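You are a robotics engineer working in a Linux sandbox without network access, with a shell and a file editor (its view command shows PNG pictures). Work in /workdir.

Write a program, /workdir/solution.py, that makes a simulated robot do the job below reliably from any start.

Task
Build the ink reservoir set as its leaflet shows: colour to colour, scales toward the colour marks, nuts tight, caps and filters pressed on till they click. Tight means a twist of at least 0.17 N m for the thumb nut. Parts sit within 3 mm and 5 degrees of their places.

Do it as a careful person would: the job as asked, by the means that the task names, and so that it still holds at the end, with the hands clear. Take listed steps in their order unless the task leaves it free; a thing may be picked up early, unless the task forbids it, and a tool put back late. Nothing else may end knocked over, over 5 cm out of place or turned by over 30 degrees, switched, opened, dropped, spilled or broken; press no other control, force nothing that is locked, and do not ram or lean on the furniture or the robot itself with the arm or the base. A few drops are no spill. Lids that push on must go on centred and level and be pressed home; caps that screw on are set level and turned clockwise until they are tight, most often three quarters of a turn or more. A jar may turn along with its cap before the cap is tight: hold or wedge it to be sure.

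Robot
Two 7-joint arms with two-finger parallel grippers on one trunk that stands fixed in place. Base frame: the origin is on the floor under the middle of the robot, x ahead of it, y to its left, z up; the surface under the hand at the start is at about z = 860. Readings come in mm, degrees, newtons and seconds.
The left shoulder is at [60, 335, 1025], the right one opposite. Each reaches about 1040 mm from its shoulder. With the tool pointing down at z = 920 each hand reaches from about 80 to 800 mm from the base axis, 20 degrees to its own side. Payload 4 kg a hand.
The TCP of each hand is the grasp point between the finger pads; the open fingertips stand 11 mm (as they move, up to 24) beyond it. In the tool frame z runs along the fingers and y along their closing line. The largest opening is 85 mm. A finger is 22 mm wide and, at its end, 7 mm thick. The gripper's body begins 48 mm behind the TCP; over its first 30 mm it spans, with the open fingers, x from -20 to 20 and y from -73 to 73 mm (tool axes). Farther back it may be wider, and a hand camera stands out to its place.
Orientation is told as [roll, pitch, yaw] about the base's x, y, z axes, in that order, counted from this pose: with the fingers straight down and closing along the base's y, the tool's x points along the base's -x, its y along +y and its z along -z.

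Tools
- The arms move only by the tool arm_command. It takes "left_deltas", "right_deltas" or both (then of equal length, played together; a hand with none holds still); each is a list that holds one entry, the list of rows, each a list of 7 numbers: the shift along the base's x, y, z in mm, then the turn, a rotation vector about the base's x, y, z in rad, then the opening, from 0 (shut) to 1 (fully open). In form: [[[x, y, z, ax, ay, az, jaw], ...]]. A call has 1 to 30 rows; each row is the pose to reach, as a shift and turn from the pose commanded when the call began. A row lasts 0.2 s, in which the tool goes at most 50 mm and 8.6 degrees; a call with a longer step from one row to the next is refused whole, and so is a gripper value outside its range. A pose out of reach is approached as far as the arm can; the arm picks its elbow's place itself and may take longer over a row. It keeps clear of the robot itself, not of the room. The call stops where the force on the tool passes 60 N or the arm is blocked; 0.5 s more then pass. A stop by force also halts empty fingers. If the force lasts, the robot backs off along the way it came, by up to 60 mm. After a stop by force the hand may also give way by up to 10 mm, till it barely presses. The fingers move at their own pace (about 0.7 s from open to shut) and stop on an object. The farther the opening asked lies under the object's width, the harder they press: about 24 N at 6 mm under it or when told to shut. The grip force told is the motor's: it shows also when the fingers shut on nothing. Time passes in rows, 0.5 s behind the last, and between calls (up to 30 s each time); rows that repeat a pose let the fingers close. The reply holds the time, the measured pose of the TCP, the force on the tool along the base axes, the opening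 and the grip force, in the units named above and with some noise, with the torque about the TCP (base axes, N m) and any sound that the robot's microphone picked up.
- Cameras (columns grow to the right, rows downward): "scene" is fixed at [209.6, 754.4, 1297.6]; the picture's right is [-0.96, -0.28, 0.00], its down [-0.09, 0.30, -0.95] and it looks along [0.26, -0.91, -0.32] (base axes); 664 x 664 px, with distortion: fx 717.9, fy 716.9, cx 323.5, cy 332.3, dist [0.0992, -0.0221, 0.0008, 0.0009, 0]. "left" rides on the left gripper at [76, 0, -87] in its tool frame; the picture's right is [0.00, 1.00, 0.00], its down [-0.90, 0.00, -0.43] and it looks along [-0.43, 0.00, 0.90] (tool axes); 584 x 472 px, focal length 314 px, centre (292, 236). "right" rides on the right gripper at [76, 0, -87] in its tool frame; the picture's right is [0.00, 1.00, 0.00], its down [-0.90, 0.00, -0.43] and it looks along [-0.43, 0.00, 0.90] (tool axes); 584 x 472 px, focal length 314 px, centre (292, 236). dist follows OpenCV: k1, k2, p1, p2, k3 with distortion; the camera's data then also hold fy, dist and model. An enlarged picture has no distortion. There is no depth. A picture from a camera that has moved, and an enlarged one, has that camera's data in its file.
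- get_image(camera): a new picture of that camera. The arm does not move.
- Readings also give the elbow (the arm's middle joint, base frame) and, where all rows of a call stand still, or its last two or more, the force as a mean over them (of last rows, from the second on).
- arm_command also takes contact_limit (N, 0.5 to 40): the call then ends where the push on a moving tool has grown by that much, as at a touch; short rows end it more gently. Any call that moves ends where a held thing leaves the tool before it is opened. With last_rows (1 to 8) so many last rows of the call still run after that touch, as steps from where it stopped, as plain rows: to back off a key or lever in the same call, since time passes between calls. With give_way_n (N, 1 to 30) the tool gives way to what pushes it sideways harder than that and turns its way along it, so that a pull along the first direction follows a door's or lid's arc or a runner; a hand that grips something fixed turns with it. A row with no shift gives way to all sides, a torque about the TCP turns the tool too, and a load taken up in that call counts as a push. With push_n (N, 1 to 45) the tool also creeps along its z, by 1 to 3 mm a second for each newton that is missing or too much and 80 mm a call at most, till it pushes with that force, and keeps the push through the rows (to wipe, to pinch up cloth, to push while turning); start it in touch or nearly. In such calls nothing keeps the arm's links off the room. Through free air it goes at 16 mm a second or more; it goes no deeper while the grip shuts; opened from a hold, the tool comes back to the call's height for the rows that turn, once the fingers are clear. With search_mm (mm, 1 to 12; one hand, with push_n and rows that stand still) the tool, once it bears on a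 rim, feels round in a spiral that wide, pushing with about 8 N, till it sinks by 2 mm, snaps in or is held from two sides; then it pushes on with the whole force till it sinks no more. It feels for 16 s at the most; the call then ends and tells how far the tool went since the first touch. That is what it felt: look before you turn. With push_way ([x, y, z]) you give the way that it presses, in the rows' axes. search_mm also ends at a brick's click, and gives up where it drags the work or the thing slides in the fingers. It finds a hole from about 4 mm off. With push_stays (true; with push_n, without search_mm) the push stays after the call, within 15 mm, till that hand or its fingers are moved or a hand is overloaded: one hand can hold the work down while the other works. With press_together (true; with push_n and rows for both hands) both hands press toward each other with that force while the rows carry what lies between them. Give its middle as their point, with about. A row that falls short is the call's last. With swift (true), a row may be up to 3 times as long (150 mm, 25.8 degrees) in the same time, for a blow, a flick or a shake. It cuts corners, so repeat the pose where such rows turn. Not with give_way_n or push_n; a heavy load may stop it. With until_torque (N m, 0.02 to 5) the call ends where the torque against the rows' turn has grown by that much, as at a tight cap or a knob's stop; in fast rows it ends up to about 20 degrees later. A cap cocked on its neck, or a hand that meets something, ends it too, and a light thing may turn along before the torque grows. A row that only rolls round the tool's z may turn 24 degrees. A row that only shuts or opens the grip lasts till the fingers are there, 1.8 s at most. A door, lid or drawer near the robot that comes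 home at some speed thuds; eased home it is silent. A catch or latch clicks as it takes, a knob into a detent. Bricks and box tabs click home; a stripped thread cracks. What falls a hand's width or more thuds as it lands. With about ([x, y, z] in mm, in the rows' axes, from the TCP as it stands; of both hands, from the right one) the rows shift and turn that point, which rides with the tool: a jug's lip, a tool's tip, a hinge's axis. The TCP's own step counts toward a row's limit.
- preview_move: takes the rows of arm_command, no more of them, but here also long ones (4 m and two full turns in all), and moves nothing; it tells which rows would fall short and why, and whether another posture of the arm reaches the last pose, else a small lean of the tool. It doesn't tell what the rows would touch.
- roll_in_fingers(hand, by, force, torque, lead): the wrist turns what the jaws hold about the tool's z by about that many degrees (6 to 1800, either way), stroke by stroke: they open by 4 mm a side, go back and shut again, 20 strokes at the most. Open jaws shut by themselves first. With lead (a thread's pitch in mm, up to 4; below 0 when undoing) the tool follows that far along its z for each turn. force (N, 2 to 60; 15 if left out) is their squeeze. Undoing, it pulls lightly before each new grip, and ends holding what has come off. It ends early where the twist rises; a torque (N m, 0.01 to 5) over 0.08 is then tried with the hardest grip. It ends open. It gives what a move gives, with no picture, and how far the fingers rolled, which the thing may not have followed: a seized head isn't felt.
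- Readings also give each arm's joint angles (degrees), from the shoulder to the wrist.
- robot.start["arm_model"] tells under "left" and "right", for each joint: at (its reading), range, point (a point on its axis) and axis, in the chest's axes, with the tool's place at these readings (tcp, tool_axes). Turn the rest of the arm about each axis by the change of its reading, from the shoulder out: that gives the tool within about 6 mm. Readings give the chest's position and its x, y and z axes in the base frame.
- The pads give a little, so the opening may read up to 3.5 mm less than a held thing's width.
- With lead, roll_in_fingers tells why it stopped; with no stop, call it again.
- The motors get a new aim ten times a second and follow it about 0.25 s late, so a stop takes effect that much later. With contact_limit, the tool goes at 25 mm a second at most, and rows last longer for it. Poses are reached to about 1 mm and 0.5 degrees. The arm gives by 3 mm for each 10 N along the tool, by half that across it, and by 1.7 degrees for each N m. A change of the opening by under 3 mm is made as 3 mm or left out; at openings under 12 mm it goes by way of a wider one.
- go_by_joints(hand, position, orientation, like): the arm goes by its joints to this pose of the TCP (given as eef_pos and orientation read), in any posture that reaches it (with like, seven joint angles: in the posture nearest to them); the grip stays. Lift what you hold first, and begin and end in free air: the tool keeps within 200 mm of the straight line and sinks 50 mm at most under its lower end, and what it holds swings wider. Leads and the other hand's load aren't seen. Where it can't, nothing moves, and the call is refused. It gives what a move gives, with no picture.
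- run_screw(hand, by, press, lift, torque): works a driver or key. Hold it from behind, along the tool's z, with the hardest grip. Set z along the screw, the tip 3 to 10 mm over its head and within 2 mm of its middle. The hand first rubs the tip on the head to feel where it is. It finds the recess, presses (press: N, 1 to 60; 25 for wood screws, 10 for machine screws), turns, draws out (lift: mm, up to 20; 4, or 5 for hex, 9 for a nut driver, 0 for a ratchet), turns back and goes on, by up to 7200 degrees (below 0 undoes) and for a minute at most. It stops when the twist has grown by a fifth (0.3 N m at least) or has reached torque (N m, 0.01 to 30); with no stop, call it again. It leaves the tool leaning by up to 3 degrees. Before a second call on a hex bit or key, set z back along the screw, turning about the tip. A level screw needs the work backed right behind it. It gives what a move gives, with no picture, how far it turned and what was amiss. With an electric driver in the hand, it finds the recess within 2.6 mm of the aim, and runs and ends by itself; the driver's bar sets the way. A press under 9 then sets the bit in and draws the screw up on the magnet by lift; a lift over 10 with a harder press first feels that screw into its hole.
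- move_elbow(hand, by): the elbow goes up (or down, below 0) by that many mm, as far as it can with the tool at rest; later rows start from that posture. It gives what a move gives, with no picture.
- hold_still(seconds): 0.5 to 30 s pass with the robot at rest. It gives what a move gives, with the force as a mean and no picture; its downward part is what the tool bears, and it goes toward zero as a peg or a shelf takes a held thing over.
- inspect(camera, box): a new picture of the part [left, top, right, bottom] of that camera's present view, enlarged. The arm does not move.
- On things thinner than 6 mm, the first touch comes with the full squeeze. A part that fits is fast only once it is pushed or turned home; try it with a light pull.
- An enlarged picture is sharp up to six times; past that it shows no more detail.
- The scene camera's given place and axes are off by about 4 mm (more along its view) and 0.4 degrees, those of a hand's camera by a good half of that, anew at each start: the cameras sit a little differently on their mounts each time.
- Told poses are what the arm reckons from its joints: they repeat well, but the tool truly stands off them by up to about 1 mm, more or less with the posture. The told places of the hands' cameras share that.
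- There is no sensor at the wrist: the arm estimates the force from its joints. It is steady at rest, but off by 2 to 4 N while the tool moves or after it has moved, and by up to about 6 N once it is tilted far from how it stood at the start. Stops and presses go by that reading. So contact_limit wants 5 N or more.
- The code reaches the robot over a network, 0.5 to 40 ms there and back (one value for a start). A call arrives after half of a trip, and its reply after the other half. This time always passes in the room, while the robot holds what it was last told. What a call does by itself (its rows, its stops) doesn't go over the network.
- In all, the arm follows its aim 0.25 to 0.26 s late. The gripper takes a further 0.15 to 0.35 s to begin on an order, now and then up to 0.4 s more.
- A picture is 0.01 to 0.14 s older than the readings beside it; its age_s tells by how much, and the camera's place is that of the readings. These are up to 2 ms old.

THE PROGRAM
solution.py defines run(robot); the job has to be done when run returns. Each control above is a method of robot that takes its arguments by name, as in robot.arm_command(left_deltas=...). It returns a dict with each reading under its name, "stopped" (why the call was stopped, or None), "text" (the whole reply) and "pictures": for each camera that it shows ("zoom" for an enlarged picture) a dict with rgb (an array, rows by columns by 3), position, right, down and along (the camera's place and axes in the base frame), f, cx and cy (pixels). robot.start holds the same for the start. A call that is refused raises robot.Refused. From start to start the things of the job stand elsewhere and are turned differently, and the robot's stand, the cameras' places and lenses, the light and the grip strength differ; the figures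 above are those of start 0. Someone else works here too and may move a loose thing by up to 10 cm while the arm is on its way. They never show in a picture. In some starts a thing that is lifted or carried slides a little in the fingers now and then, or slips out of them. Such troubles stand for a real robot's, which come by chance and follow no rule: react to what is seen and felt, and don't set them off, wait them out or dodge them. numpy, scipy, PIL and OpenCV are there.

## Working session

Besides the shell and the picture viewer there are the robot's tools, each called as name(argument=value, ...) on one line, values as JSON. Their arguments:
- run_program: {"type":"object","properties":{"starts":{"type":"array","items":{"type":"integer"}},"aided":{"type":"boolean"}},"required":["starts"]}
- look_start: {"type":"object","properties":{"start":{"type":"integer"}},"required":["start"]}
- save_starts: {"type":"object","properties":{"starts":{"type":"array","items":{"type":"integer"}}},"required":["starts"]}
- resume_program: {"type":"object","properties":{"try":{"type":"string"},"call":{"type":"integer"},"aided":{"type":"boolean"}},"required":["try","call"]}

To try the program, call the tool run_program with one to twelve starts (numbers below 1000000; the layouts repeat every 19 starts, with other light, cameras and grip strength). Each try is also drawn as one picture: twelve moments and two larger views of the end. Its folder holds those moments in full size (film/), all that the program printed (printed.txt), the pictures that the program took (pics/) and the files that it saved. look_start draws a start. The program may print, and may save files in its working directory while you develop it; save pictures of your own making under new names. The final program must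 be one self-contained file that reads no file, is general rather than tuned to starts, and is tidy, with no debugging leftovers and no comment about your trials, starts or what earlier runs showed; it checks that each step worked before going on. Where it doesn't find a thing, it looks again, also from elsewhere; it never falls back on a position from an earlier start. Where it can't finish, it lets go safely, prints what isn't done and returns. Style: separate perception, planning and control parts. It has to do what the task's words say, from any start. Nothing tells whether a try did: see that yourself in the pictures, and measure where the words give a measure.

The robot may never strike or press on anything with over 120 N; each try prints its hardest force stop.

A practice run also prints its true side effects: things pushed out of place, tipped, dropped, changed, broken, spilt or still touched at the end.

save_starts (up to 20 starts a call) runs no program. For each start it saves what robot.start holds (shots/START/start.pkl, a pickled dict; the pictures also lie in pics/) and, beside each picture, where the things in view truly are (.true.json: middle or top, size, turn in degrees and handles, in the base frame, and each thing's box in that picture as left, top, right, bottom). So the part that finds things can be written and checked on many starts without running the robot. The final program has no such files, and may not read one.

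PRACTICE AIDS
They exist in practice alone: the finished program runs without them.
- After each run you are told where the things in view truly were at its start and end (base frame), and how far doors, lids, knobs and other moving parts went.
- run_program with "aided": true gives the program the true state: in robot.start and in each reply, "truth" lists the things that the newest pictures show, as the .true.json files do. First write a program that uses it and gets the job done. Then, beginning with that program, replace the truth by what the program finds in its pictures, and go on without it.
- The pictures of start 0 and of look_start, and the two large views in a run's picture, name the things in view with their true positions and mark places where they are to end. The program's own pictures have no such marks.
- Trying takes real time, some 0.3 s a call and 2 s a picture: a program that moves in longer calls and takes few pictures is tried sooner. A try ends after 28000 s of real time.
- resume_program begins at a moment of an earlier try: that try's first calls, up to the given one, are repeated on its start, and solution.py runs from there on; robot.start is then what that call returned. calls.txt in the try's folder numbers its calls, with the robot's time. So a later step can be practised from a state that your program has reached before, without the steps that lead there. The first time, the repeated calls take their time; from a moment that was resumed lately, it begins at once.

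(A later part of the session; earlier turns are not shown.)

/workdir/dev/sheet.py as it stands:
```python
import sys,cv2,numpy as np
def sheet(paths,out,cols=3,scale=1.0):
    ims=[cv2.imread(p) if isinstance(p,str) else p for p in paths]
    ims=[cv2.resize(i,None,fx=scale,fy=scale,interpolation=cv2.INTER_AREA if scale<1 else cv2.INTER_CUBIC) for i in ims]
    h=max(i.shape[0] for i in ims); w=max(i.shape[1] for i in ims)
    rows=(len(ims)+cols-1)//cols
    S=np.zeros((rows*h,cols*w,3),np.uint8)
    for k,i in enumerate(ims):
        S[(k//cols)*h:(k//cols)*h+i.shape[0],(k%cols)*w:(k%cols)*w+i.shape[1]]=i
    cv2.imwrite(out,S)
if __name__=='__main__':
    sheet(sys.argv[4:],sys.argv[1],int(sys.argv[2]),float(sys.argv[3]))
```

View /tmp/a.png

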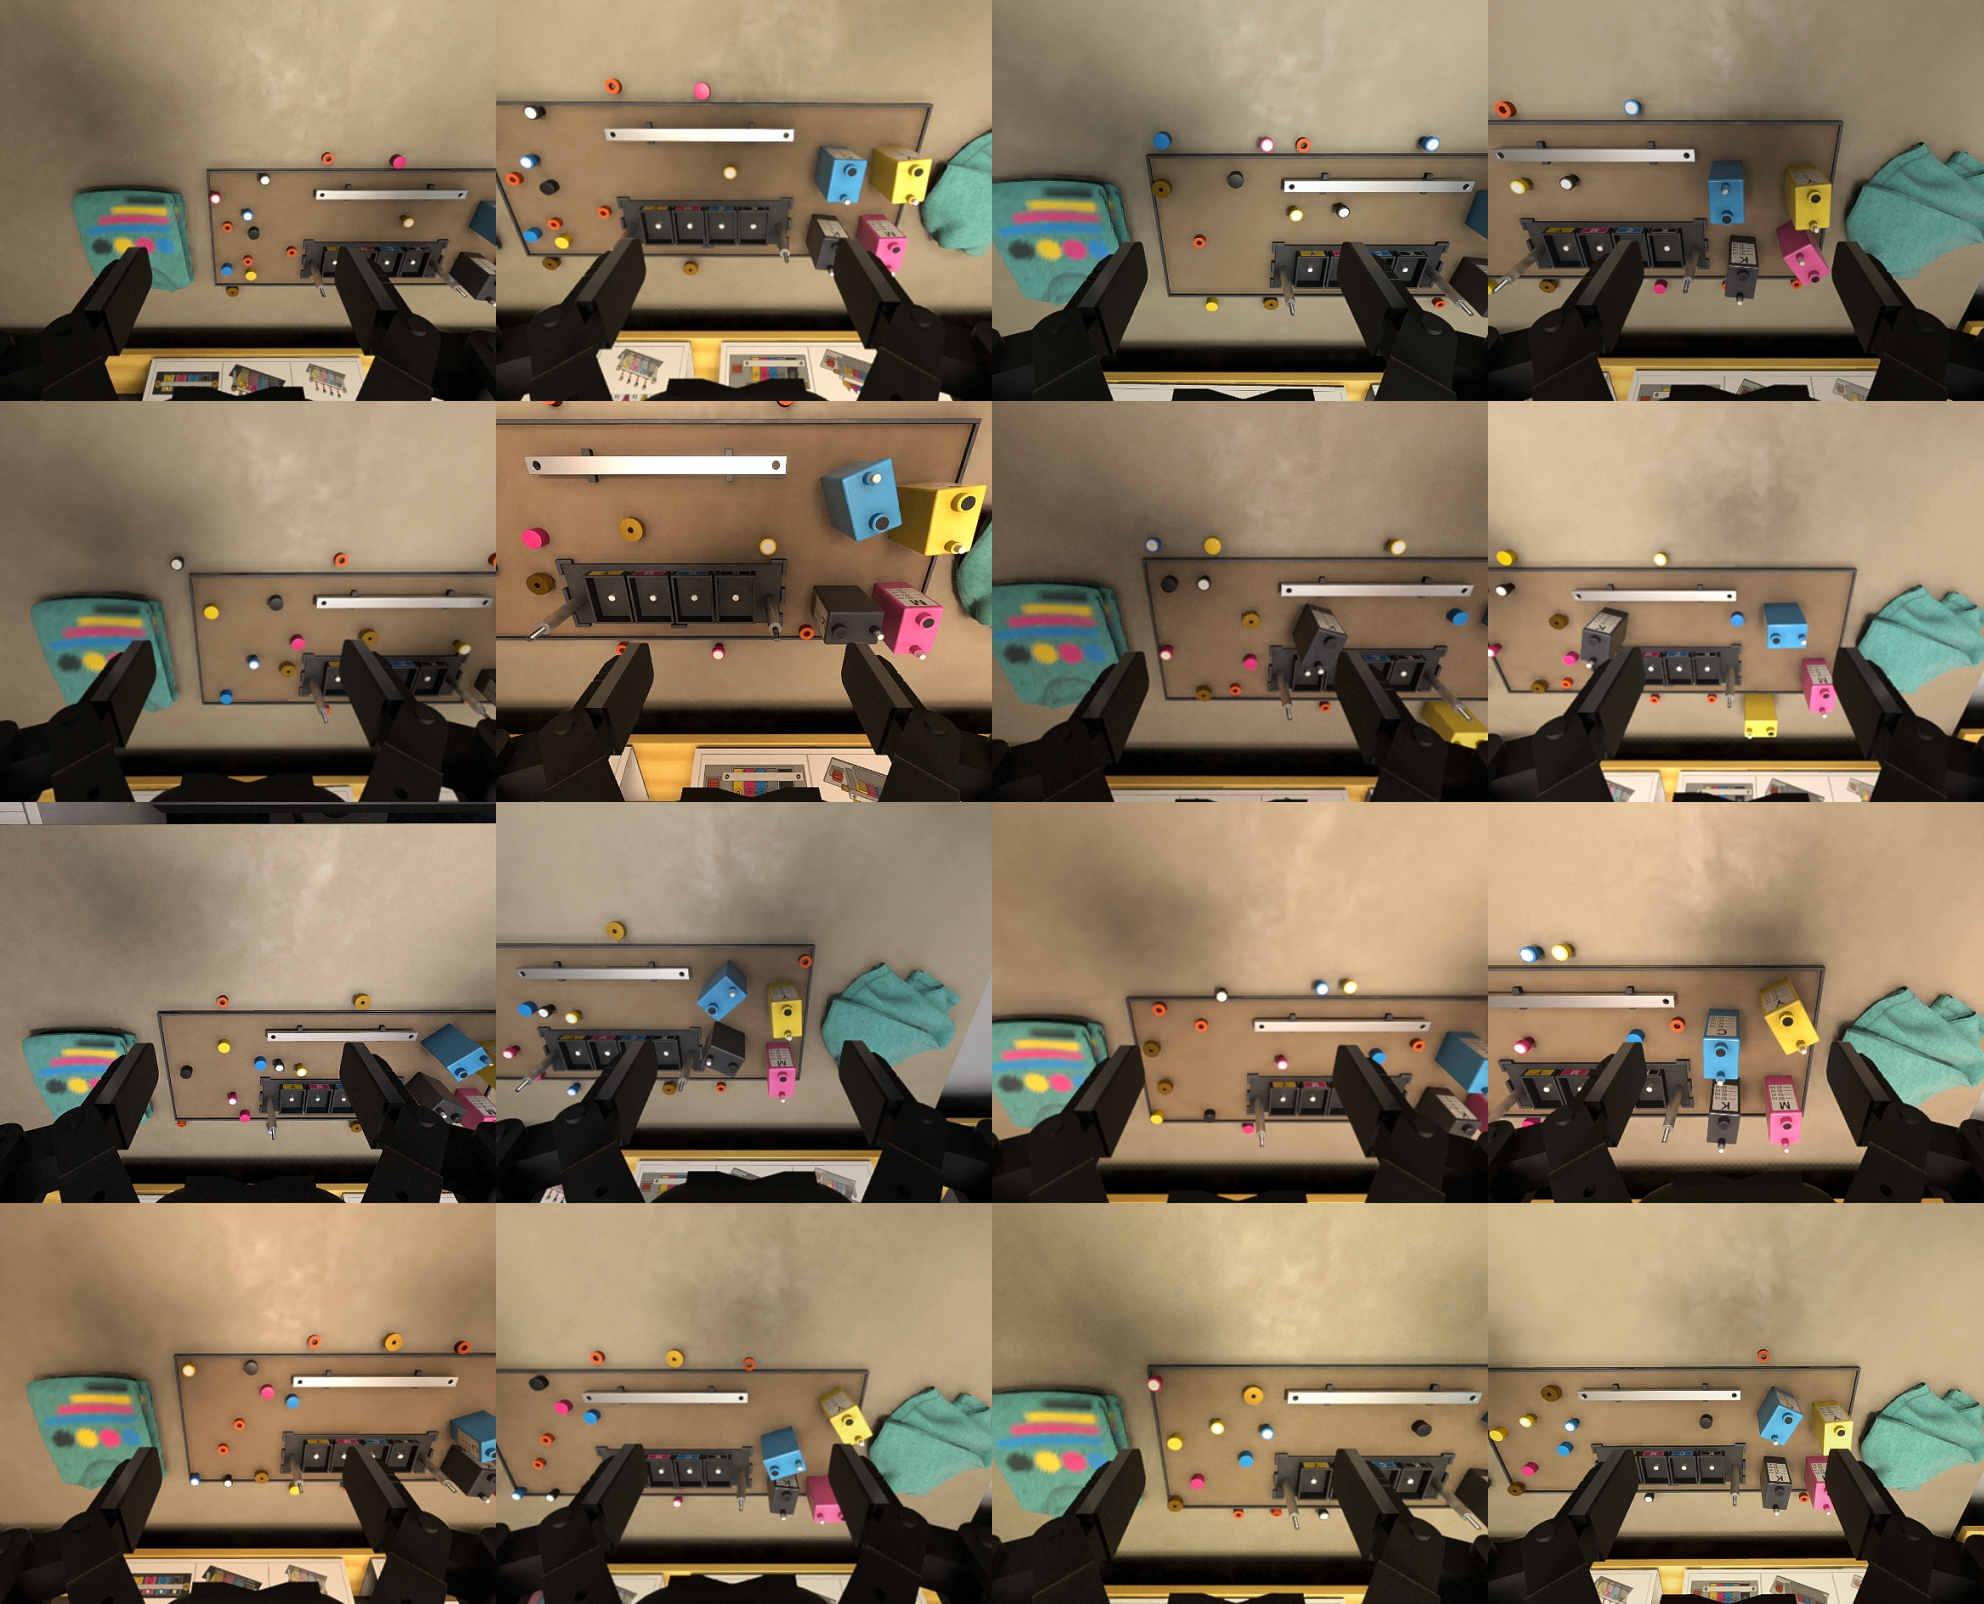

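View /tmp/b.png

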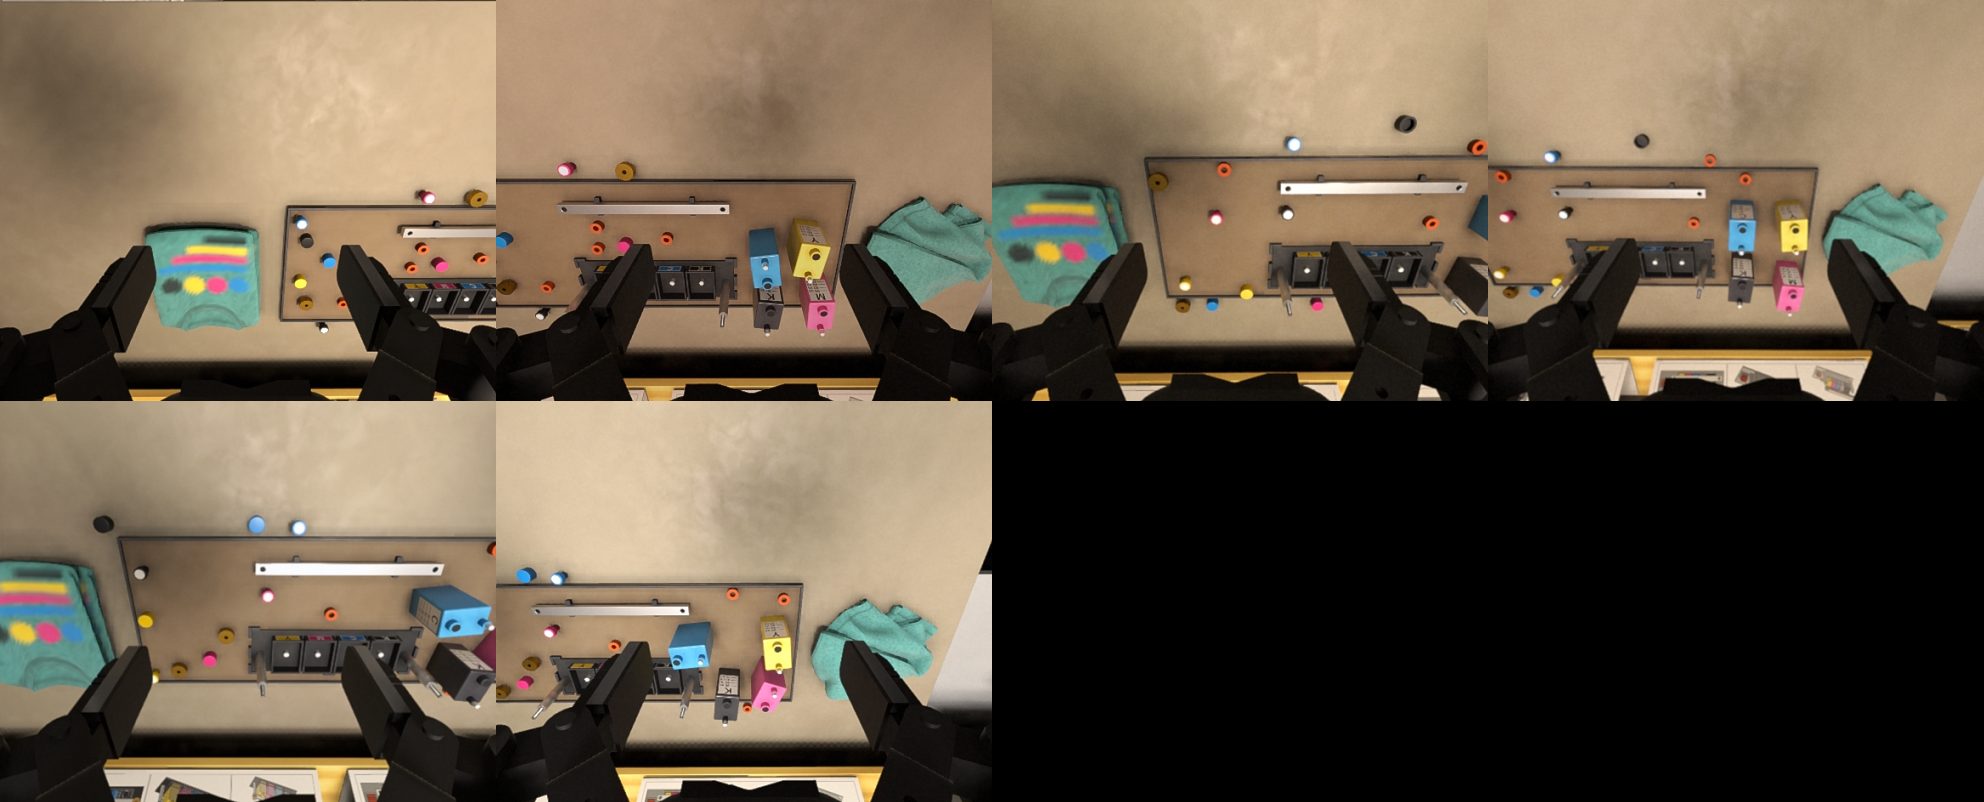

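```bash
cd /workdir; cat > dev/base.py <<'E'
import numpy as np, cv2, pickle
from scipy.spatial.transform import Rotation as Rot
R0=np.diag([-1.,1,-1])
def ori(rpy): return Rot.from_euler('xyz',rpy,degrees=True).as_matrix()@R0
def tool(yaw,tilt=0.):
    # tilt>0: the fingers lean toward the camera's side (tool +x)
    return Rot.from_euler('z',yaw,degrees=True).as_matrix()@R0@Rot.from_euler('y',tilt,degrees=True).as_matrix()
class Dev:
    def __init__(s,robot):
        s.robot=robot; s.r=robot.start; s.jaw={'left':1.,'right':1.}; s.log=[]
    def pos(s,h): return np.array(s.r[h+'_eef_pos'])
    def rot(s,h): return ori(s.r[h+'_orientation'])
    def show(s,h,tag=''):
        r=s.r
        extra=[l for l in r['text'].split('\n') if not l.startswith(('left_','right_','chest','time_s','left joints','right joints'))]
        print(tag,h,'t',r['time_s'],r[h+'_eef_pos'],r[h+'_orientation'],'F',r[h+'_wrist_force'],'T',r[h+'_ft_torque'],'w',r[h+'_grip_width'],r[h+'_grip_force'],'q',r[h+'_joint angles'],r['stopped'],extra)
    def rows(s,h,rows,tag='',**k):
        s.r=s.robot.arm_command(**{h+'_deltas':[np.array(rows,float).tolist()]},**k); s.jaw[h]=rows[-1][6]; s.show(h,tag); return s.r
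    def shift(s,h,d,rv=(0,0,0),jaw=None,n=None,tag='',**k):
        d=np.array(d,float); rv=np.array(rv,float); jaw=s.jaw[h] if jaw is None else jaw
        n=n or int(max(np.linalg.norm(d)/40,np.degrees(np.linalg.norm(rv))/8))+1
        return s.rows(h,[[*(d*i/n),*(rv*i/n),jaw] for i in range(1,n+1)],tag,**k)
    def move(s,h,p,R=None,jaw=None,fine=0,tag='',**k):
        for i in range(fine+1):
            rv=Rot.from_matrix(R@s.rot(h).T).as_rotvec() if R is not None else np.zeros(3)
            s.shift(h,np.array(p)-s.pos(h),rv,jaw,tag=tag,**k)
    def grip(s,h,jaw): return s.rows(h,[[0,0,0,0,0,0,jaw]],'grip')
    def pic(s,cam,box=None):
        r=s.robot.get_image(camera=cam) if box is None else s.robot.inspect(camera=cam,box=[int(round(b)) for b in box])
        p=list(r['pictures'].values())[0]
        s.log.append(dict(cam=cam,box=box,pic=p,r={k:v for k,v in s.r.items() if k!='pictures'}))
        s.last=p
        return p
    def save(s): pickle.dump(s.log,open('log.pkl','wb'))
def proj(p,X):
    d=np.asarray(X,float)-p['position']; z=d@p['along']
    return np.stack([p['cx']+p['f']*(d@p['right'])/z,p['cy']+p['f']*(d@p['down'])/z],-1)
E
cat > dev/e1.py <<'E'
def run(robot):
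    D=Dev(robot); sc=robot.start['pictures']['scene']
    a,rt,dn=[np.array(sc[k]) for k in ('along','right','down')]
    P=sc['position']+a*600+dn*60
    D.move('right',[400,-400,1100],tool(0))
    def zoom(X,half):
        u=proj(sc,X); D.pic('scene',[u[0]-half,u[1]-half,u[0]+half,u[1]+half])
    z=dn
    R=np.stack([rt,np.cross(z,rt),z],1)
    D.move('left',P,R,fine=2)
    zoom(P-z*130,210)
    R=np.stack([-np.cross(z,rt),rt,z],1)
    print(R)
    R=np.stack([np.cross(-rt,z),-rt,z],1) if np.cross(-rt,z)[1]>0 else np.stack([np.cross(rt,z),rt,z],1)
    print(R)
    D.move('left',P,R,fine=2)
    zoom(P-z*130,210)
    for j in (1,.7,.5,.35,.2,0):
        D.grip('left',j); zoom(P-z*50,100)
    D.grip('left',1)
    D.move('left',[400,330,1150],tool(0))
    for X in ([459,139,910],[536,199,910],[616,215,910],[611,66,920],[611,-166,920],[611,-20,880],[411,-182,870],[508,-181,873],[461,40,878]):
        zoom(np.array(X),55)
    D.save()
E
cat dev/base.py dev/e1.py > solution.py
```

```text
(no output)
```

run_program(starts=[0])

```text
start 0: the program ran to its end; ended at 21 s after 32 calls; force stops 0; side effects: none; picture: runs/004_start0/film.png
truly, at the start (base frame, mm): port seal middle [402.0, 18.0, 865.0], turned -92.0 degrees; black reservoir middle [633.0, 133.0, 910.0], turned 165.0 degrees; port seal middle [411.0, -75.0, 868.0], turned -106.0 degrees; blue reservoir middle [459.0, 139.0, 910.0], turned 26.0 degrees; port seal middle [532.0, -47.0, 871.0], turned -104.0 degrees; pink reservoir middle [616.0, 215.0, 910.0], turned -88.0 degrees; port seal middle [505.0, -266.0, 871.0], turned -104.0 degrees; yellow reservoir middle [536.0, 199.0, 910.0], turned 31.0 degrees; strap bar middle [461.0, -50.0, 878.0], turned -90.0 degrees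; thumb nut middle [690.0, -313.0, 867.0], turned -104.0 degrees; thumb nut middle [688.0, -263.0, 867.0], turned -62.0 degrees; black filler cap middle [637.0, -291.0, 873.0], turned 162.0 degrees; blue filler cap middle [508.0, -181.0, 873.0], turned -35.0 degrees; pink filler cap middle [572.0, -299.0, 873.0], turned 170.0 degrees; yellow filler cap middle [442.0, -320.0, 873.0], turned -103.0 degrees; black vent filter middle [411.0, -182.0, 870.0], turned -23.0 degrees
truly, at the end (base frame, mm): port seal middle [402.0, 18.0, 865.0], turned -92.0 degrees; black reservoir middle [633.0, 133.0, 910.0], turned 165.0 degrees; port seal middle [411.0, -75.0, 868.0], turned -106.0 degrees; blue reservoir middle [459.0, 139.0, 910.0], turned 26.0 degrees; port seal middle [532.0, -47.0, 871.0], turned -104.0 degrees; pink reservoir middle [616.0, 215.0, 910.0], turned -88.0 degrees; port seal middle [505.0, -266.0, 871.0], turned -104.0 degrees; yellow reservoir middle [536.0, 199.0, 910.0], turned 31.0 degrees; strap bar middle [461.0, -50.0, 878.0], turned -90.0 degrees; thumb nut middle [690.0, -313.0, 867.0], turned -104.0 degrees; thumb nut middle [688.0, -263.0, 867.0], turned -62.0 degrees; black filler cap middle [637.0, -291.0, 873.0], turned 162.0 degrees; blue filler cap middle [508.0, -181.0, 873.0], turned -35.0 degrees; pink filler cap middle [572.0, -299.0, 873.0], turned 170.0 degrees; yellow filler cap middle [442.0, -320.0, 873.0], turned -103.0 degrees; black vent filter middle [411.0, -182.0, 870.0], turned -23.0 degrees
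] T [0.12, -0.06, 0.12] w 85.2 0.0 q [5.9, 13.8, -31.7, 95.0, 18.1, 88.5, 123.3] None []
 left t 4.0 [361.0, 225.0, 1050.9] [18.6, -0.1, 15.9] F [-2.0, 1.1, -3.2] T [0.12, -0.24, 0.01] w 85.2 0.1 q [6.0, 14.0, -31.8, 94.9, 18.2, 88.7, 123.1] None []
 left t 4.8 [361.2, 225.2, 1052.3] [18.1, 0.2, 16.0] F [-0.7, 2.0, -2.0] T [0.04, -0.12, 0.06] w 85.2 0.1 q [5.5, 13.8, -31.7, 94.7, 17.7, 88.7, 123.8] None []
[[ 0.26101488 -0.9614     -0.0869    ]
 [-0.91217632 -0.2751      0.3037    ]
 [-0.31588337  0.         -0.9488    ]]
[[-0.26101488  0.9614     -0.0869    ]
 [ 0.91217632  0.2751      0.3037    ]
 [ 0.31588337 -0.         -0.9488    ]]
 left t 8.1 [360.4, 225.2, 1050.5] [0.1, 18.5, -73.9] F [-0.9, -0.2, -1.4] T [0.1, -0.21, -0.03] w 85.2 0.0 q [-19.7, 44.5, -97.2, 94.4, 42.7, 110.3, 175.2] None []
 left t 8.8 [361.2, 225.4, 1051.5] [0.1, 18.5, -73.9] F [-0.7, 0.8, -1.1] T [-0.03, -0.2, 0.0] w 85.2 0.1 q [-19.6, 44.5, -97.1, 94.1, 42.7, 110.5, 175.3] None []
 left t 9.6 [361.1, 225.5, 1051.5] [0.2, 18.0, -74.4] F [-0.2, 1.6, -1.2] T [-0.15, -0.15, -0.02] w 85.2 0.1 q [-20.1, 44.5, -97.7, 94.4, 42.9, 110.2, 175.7] None []
grip left t 10.4 [361.1, 225.4, 1051.5] [0.1, 18.1, -74.4] F [-0.2, 1.7, -1.2] T [-0.16, -0.14, -0.02] w 85.2 0.0 q [-20.1, 44.5, -97.6, 94.4, 42.9, 110.2, 175.7] None []
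grip left t 11.7 [361.1, 225.4, 1051.5] [0.1, 18.1, -74.4] F [-0.1, 1.7, -1.2] T [-0.16, -0.14, -0.03] w 59.2 0.1 q [-20.1, 44.5, -97.6, 94.4, 42.9, 110.2, 175.7] None []
grip left t 12.9 [361.1, 225.4, 1051.5] [0.1, 18.1, -74.4] F [-0.2, 1.7, -1.2] T [-0.16, -0.14, -0.02] w 42.5 0.0 q [-20.1, 44.5, -97.6, 94.4, 42.9, 110.2, 175.7] None []
grip left t 14.1 [361.1, 225.4, 1051.5] [0.1, 18.1, -74.4] F [-0.1, 1.7, -1.2] T [-0.16, -0.15, -0.03] w 30.4 0.0 q [-20.1, 44.5, -97.6, 94.4, 42.9, 110.2, 175.7] None []
grip left t 15.3 [361.1, 225.4, 1051.5] [0.1, 18.1, -74.4] F [-0.2, 1.7, -1.2] T [-0.16, -0.14, -0.01] w 17.1 0.0 q [-20.1, 44.5, -97.6, 94.4, 42.9, 110.2, 175.7] None []
grip left t 16.5 [361.1, 225.4, 1051.5] [0.1, 18.1, -74.4] F [-0.2, 1.6, -1.2] T [-0.15, -0.15, 0.0] w 0.0 18.0 q [-20.1, 44.5, -97.6, 94.4, 42.9, 110.2, 175.7] None []
grip left t 18.3 [361.1, 225.4, 1051.5] [0.1, 18.1, -74.4] F [-0.2, 1.7, -1.1] T [-0.16, -0.13, -0.02] w 84.9 0.0 q [-20.1, 44.5, -97.6, 94.4, 42.9, 110.2, 175.7] None []
 left t 20.9 [399.8, 329.7, 1149.3] [-0.2, 0.2, 0.3] F [-0.8, 1.4, -0.8] T [-0.14, -0.2, -0.13] w 84.9 0.1 q [-58.9, 31.1, -101.1, 82.3, 31.0, 102.3, 143.1] None []
```

```bash
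cd /workdir; head -5 runs/004_start0/printed.txt; ls runs/004_start0; python3 -c "
import sys; sys.path.insert(0,'dev')
from sheet import sheet
import cv2,glob,pickle,numpy as np
from base import *
L=pickle.load(open('runs/004_start0/log.pkl','rb'))
ims=[]
for k,e in enumerate(L[:8]):
    p=e['pic']; im=cv2.resize(p['rgb'][:,:,::-1].copy(),None,fx=1.4,fy=1.4,interpolation=cv2.INTER_CUBIC); im=(255*(im/255.)**0.5).astype(np.uint8)
    P=np.array(e['r']['left_eef_pos']); R=ori(e['r']['left_orientation'])
    ax=0 if k==0 else 1
    step=20 if k<2 else 10
    for a in range(-120,121,step):
        for z in range(-300,41,step):
            v=np.zeros(3); v[ax]=a; v[2]=z
            u=proj(p,P+R@v)*1.4
            cv2.circle(im,(int(u[0]),int(u[1])),2 if a and z else 3,(0,255,0) if a%100 and z%100 else (0,0,255),-1)
    ims.append(im)
sheet(ims[:2],'/tmp/a.png',2,1)
sheet(ims[2:8],'/tmp/b.png',3,.7)
sheet([e['pic']['rgb'][:,:,::-1] for e in L[8:]],'/tmp/c.png',3,.9)
"
```

```text
 right t 1.9 [399.7, -400.0, 1100.2] [0.1, -0.1, 0.0] F [2.0, 1.5, -1.1] T [-0.2, 0.33, 0.06] w 85.2 0.1 q [-69.8, 15.3, -73.8, 90.2, 14.6, 85.5, 175.5] None []
 left t 3.3 [361.1, 225.3, 1051.1] [18.4, -0.1, 16.0] F [-0.8, 1.3, -2.4] T [0.12, -0.06, 0.12] w 85.2 0.0 q [5.9, 13.8, -31.7, 95.0, 18.1, 88.5, 123.3] None []
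 left t 4.0 [361.0, 225.0, 1050.9] [18.6, -0.1, 15.9] F [-2.0, 1.1, -3.2] T [0.12, -0.24, 0.01] w 85.2 0.1 q [6.0, 14.0, -31.8, 94.9, 18.2, 88.7, 123.1] None []
 left t 4.8 [361.2, 225.2, 1052.3] [18.1, 0.2, 16.0] F [-0.7, 2.0, -2.0] T [0.04, -0.12, 0.06] w 85.2 0.1 q [5.5, 13.8, -31.7, 94.7, 17.7, 88.7, 123.8] None []
[[ 0.26101488 -0.9614     -0.0869    ]
calls.txt
film
film.png
log.pkl
pics
printed.txt
solution.py
```

View /tmp/a.png

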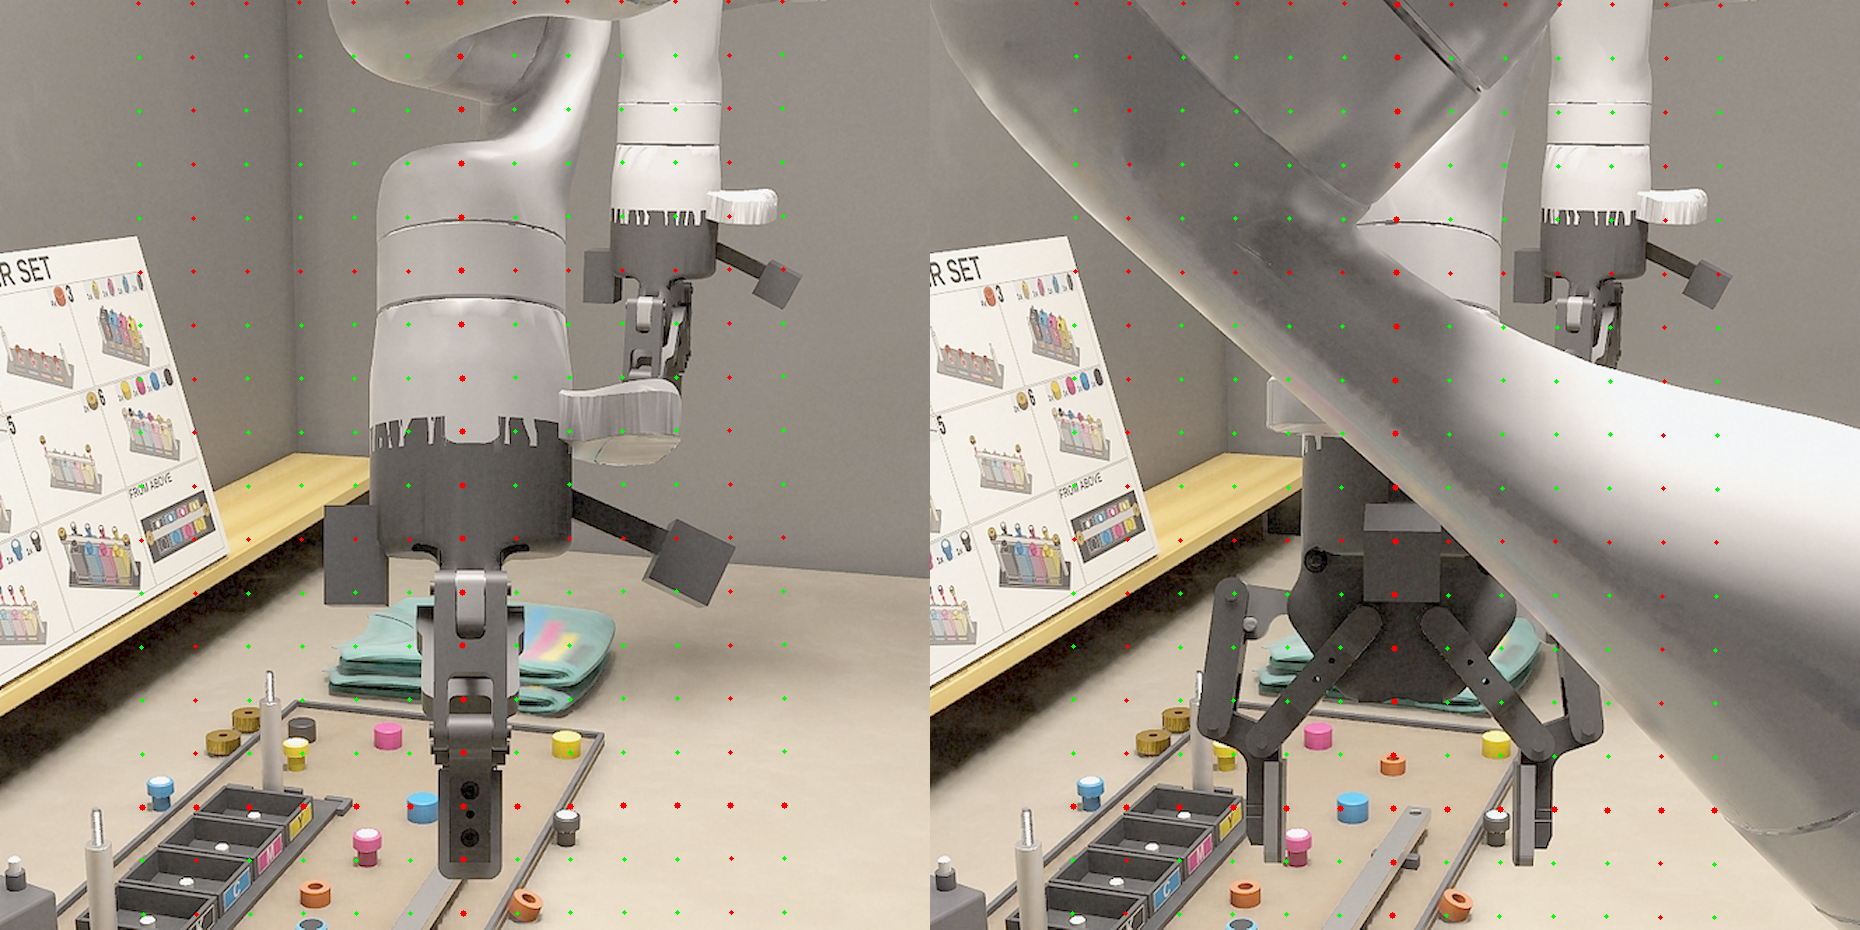

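View /tmp/b.png

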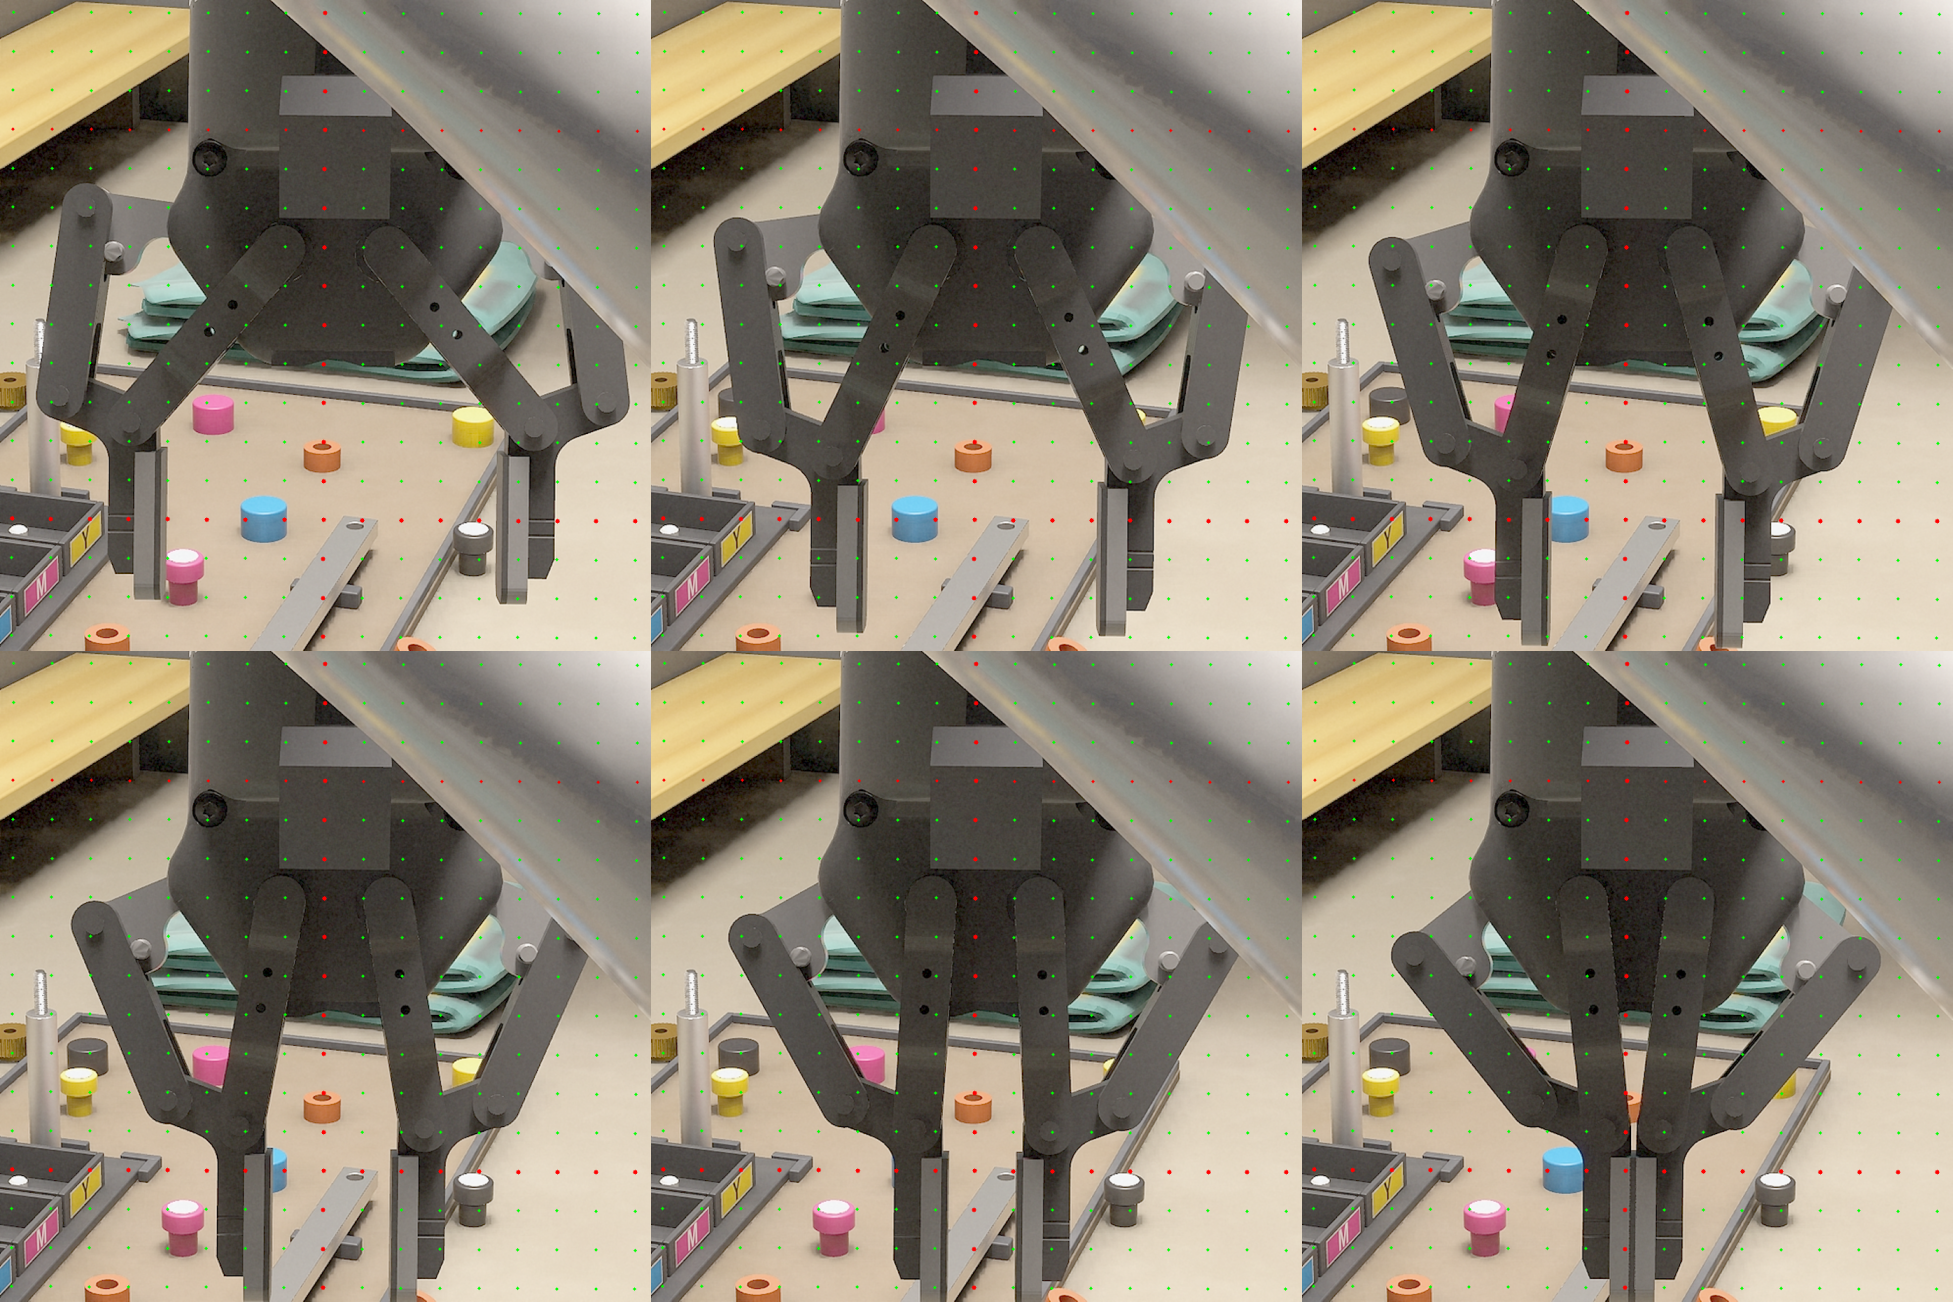

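View /tmp/c.png

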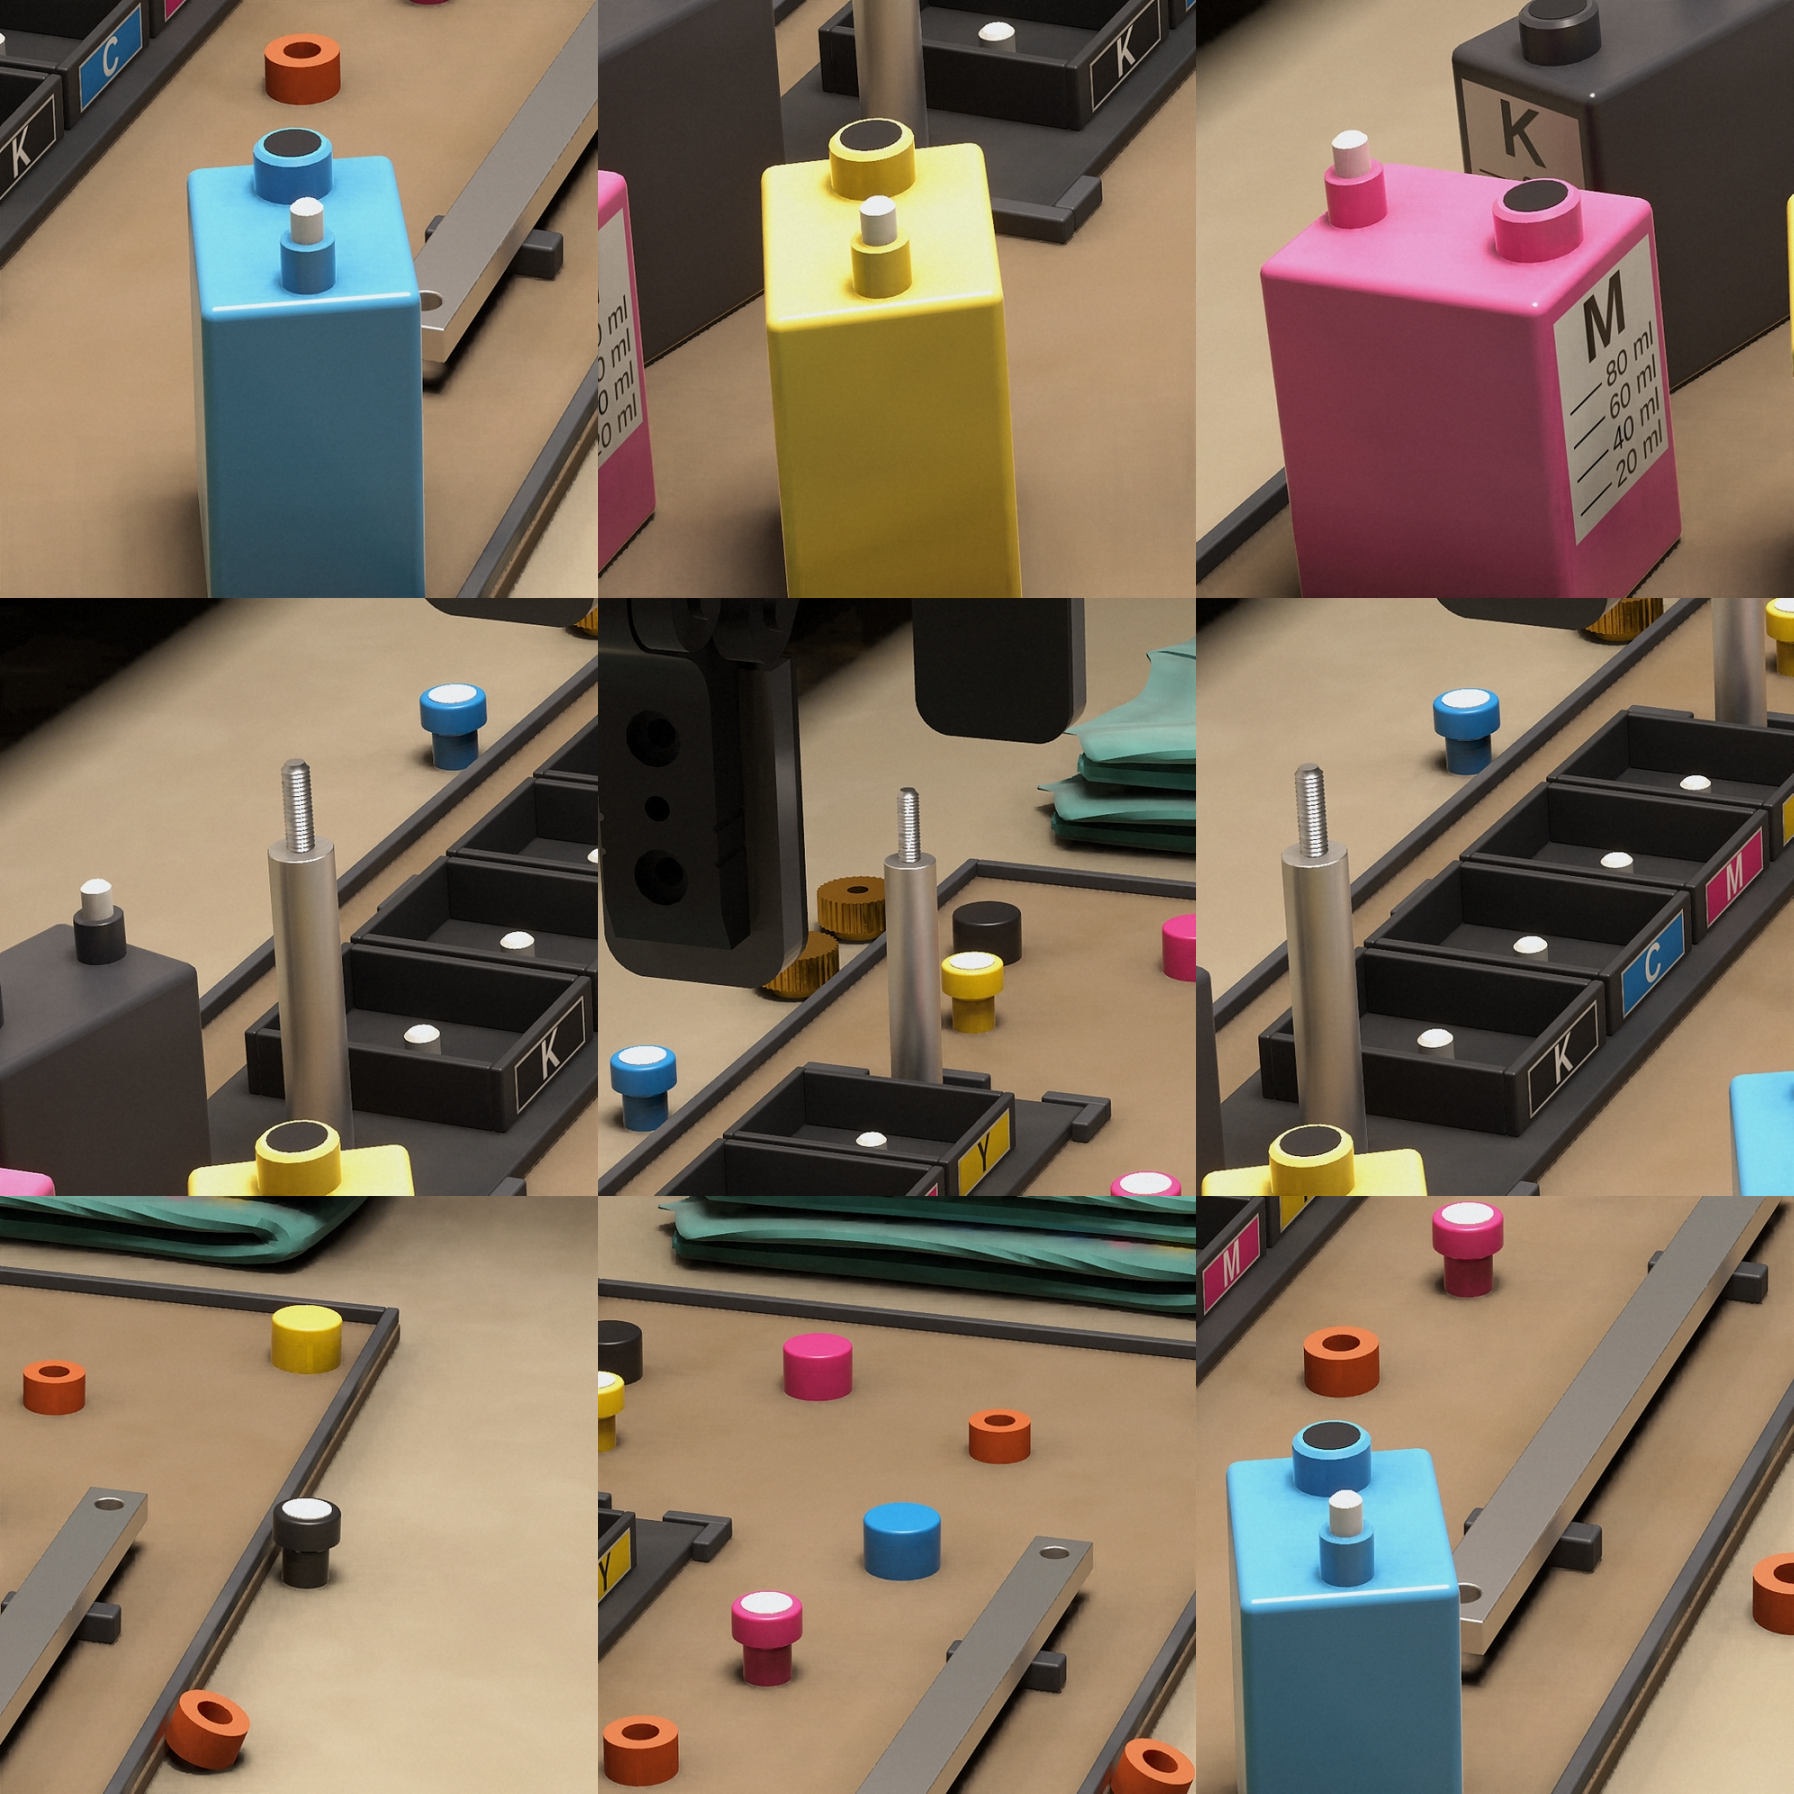

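```bash
cd /workdir; cat > dev/e2.py <<'E'
def look(D,h,X,yaw,tilt,dist,half=None):
    R=tool(yaw,tilt); cam=np.array([76,0,-87.]); al=np.array([-0.43,0,0.903])
    d=al+np.array([0.903,0,0.43])*(-0.05)
    P=np.array(X)-R@(cam+d*dist)
    D.move(h,P,R)
    return D.pic(h)
def run(robot):
    D=Dev(robot)
    D.move('left',[350,400,1150],tool(0))
    D.move('right',[450,-150,1100],tool(0))
    C=[611,-50,885]
    for yaw,tilt,dist in [(0,0,260),(0,10,260),(50,0,260),(90,10,260),(135,-15,260),(180,-25,260),(230,-10,260)]:
        p=look(D,'right',C,yaw,tilt,dist)
        for X in ([611,-98,885],[611,-2,885],[611,66,965],[611,-166,965]):
            u=proj(p,X)
            if 20<u[0]<564 and 20<u[1]<452:
                u=np.clip(u,[73,59],[584-73,472-59])
                D.pic('right',[u[0]-73,u[1]-59,u[0]+73,u[1]+59])
    D.move('right',[500,-200,1050],tool(120))
    for d in ([.3,0,0],[.3,0,0],[.3,0,0],[.3,0,0],[-.3,0,0],[-.3,0,0],[-.3,0,0],[-.3,0,0],[0,.3,0],[0,.3,0],[0,.3,0],[0,.3,0],[0,-.3,0],[0,-.3,0],[0,-.3,0],[0,0,0],[0,0,0],[0,0,-10],[0,0,-10],[0,0,10],[0,0,10]):
        D.shift('right',d,tag=str(d))
    D.move('right',[330,-200,950],tool(120),jaw=0)
    D.move('right',[330,-200,895],tool(120),jaw=0)
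    D.shift('right',[0,0,-20],n=20,contact_limit=5,tag='touch')
    D.shift('right',[0,0,0],n=3,tag='rest')
    D.shift('right',[0,0,-1],tag='')
    D.shift('right',[0,0,-1],tag='')
    D.shift('right',[0,0,-1],tag='')
    D.shift('right',[0,0,0],n=10,push_n=15,tag='push')
    D.shift('right',[0,0,0],n=3,tag='rest')
    D.shift('right',[0,0,20],tag='up')
    D.grip('right',21/85)
    D.shift('right',[0,0,-30],n=20,contact_limit=5,tag='touch')
    D.shift('right',[0,0,-1],tag='')
    D.shift('right',[0,0,20],tag='up')
    D.grip('right',56/85)
    D.shift('right',[0,0,-30],n=20,contact_limit=5,tag='touch')
    D.shift('right',[0,0,-1],tag='')
    D.shift('right',[0,0,20],tag='up')
    D.save()
E
cat dev/base.py dev/e2.py > solution.py
```

```text
(no output)
```

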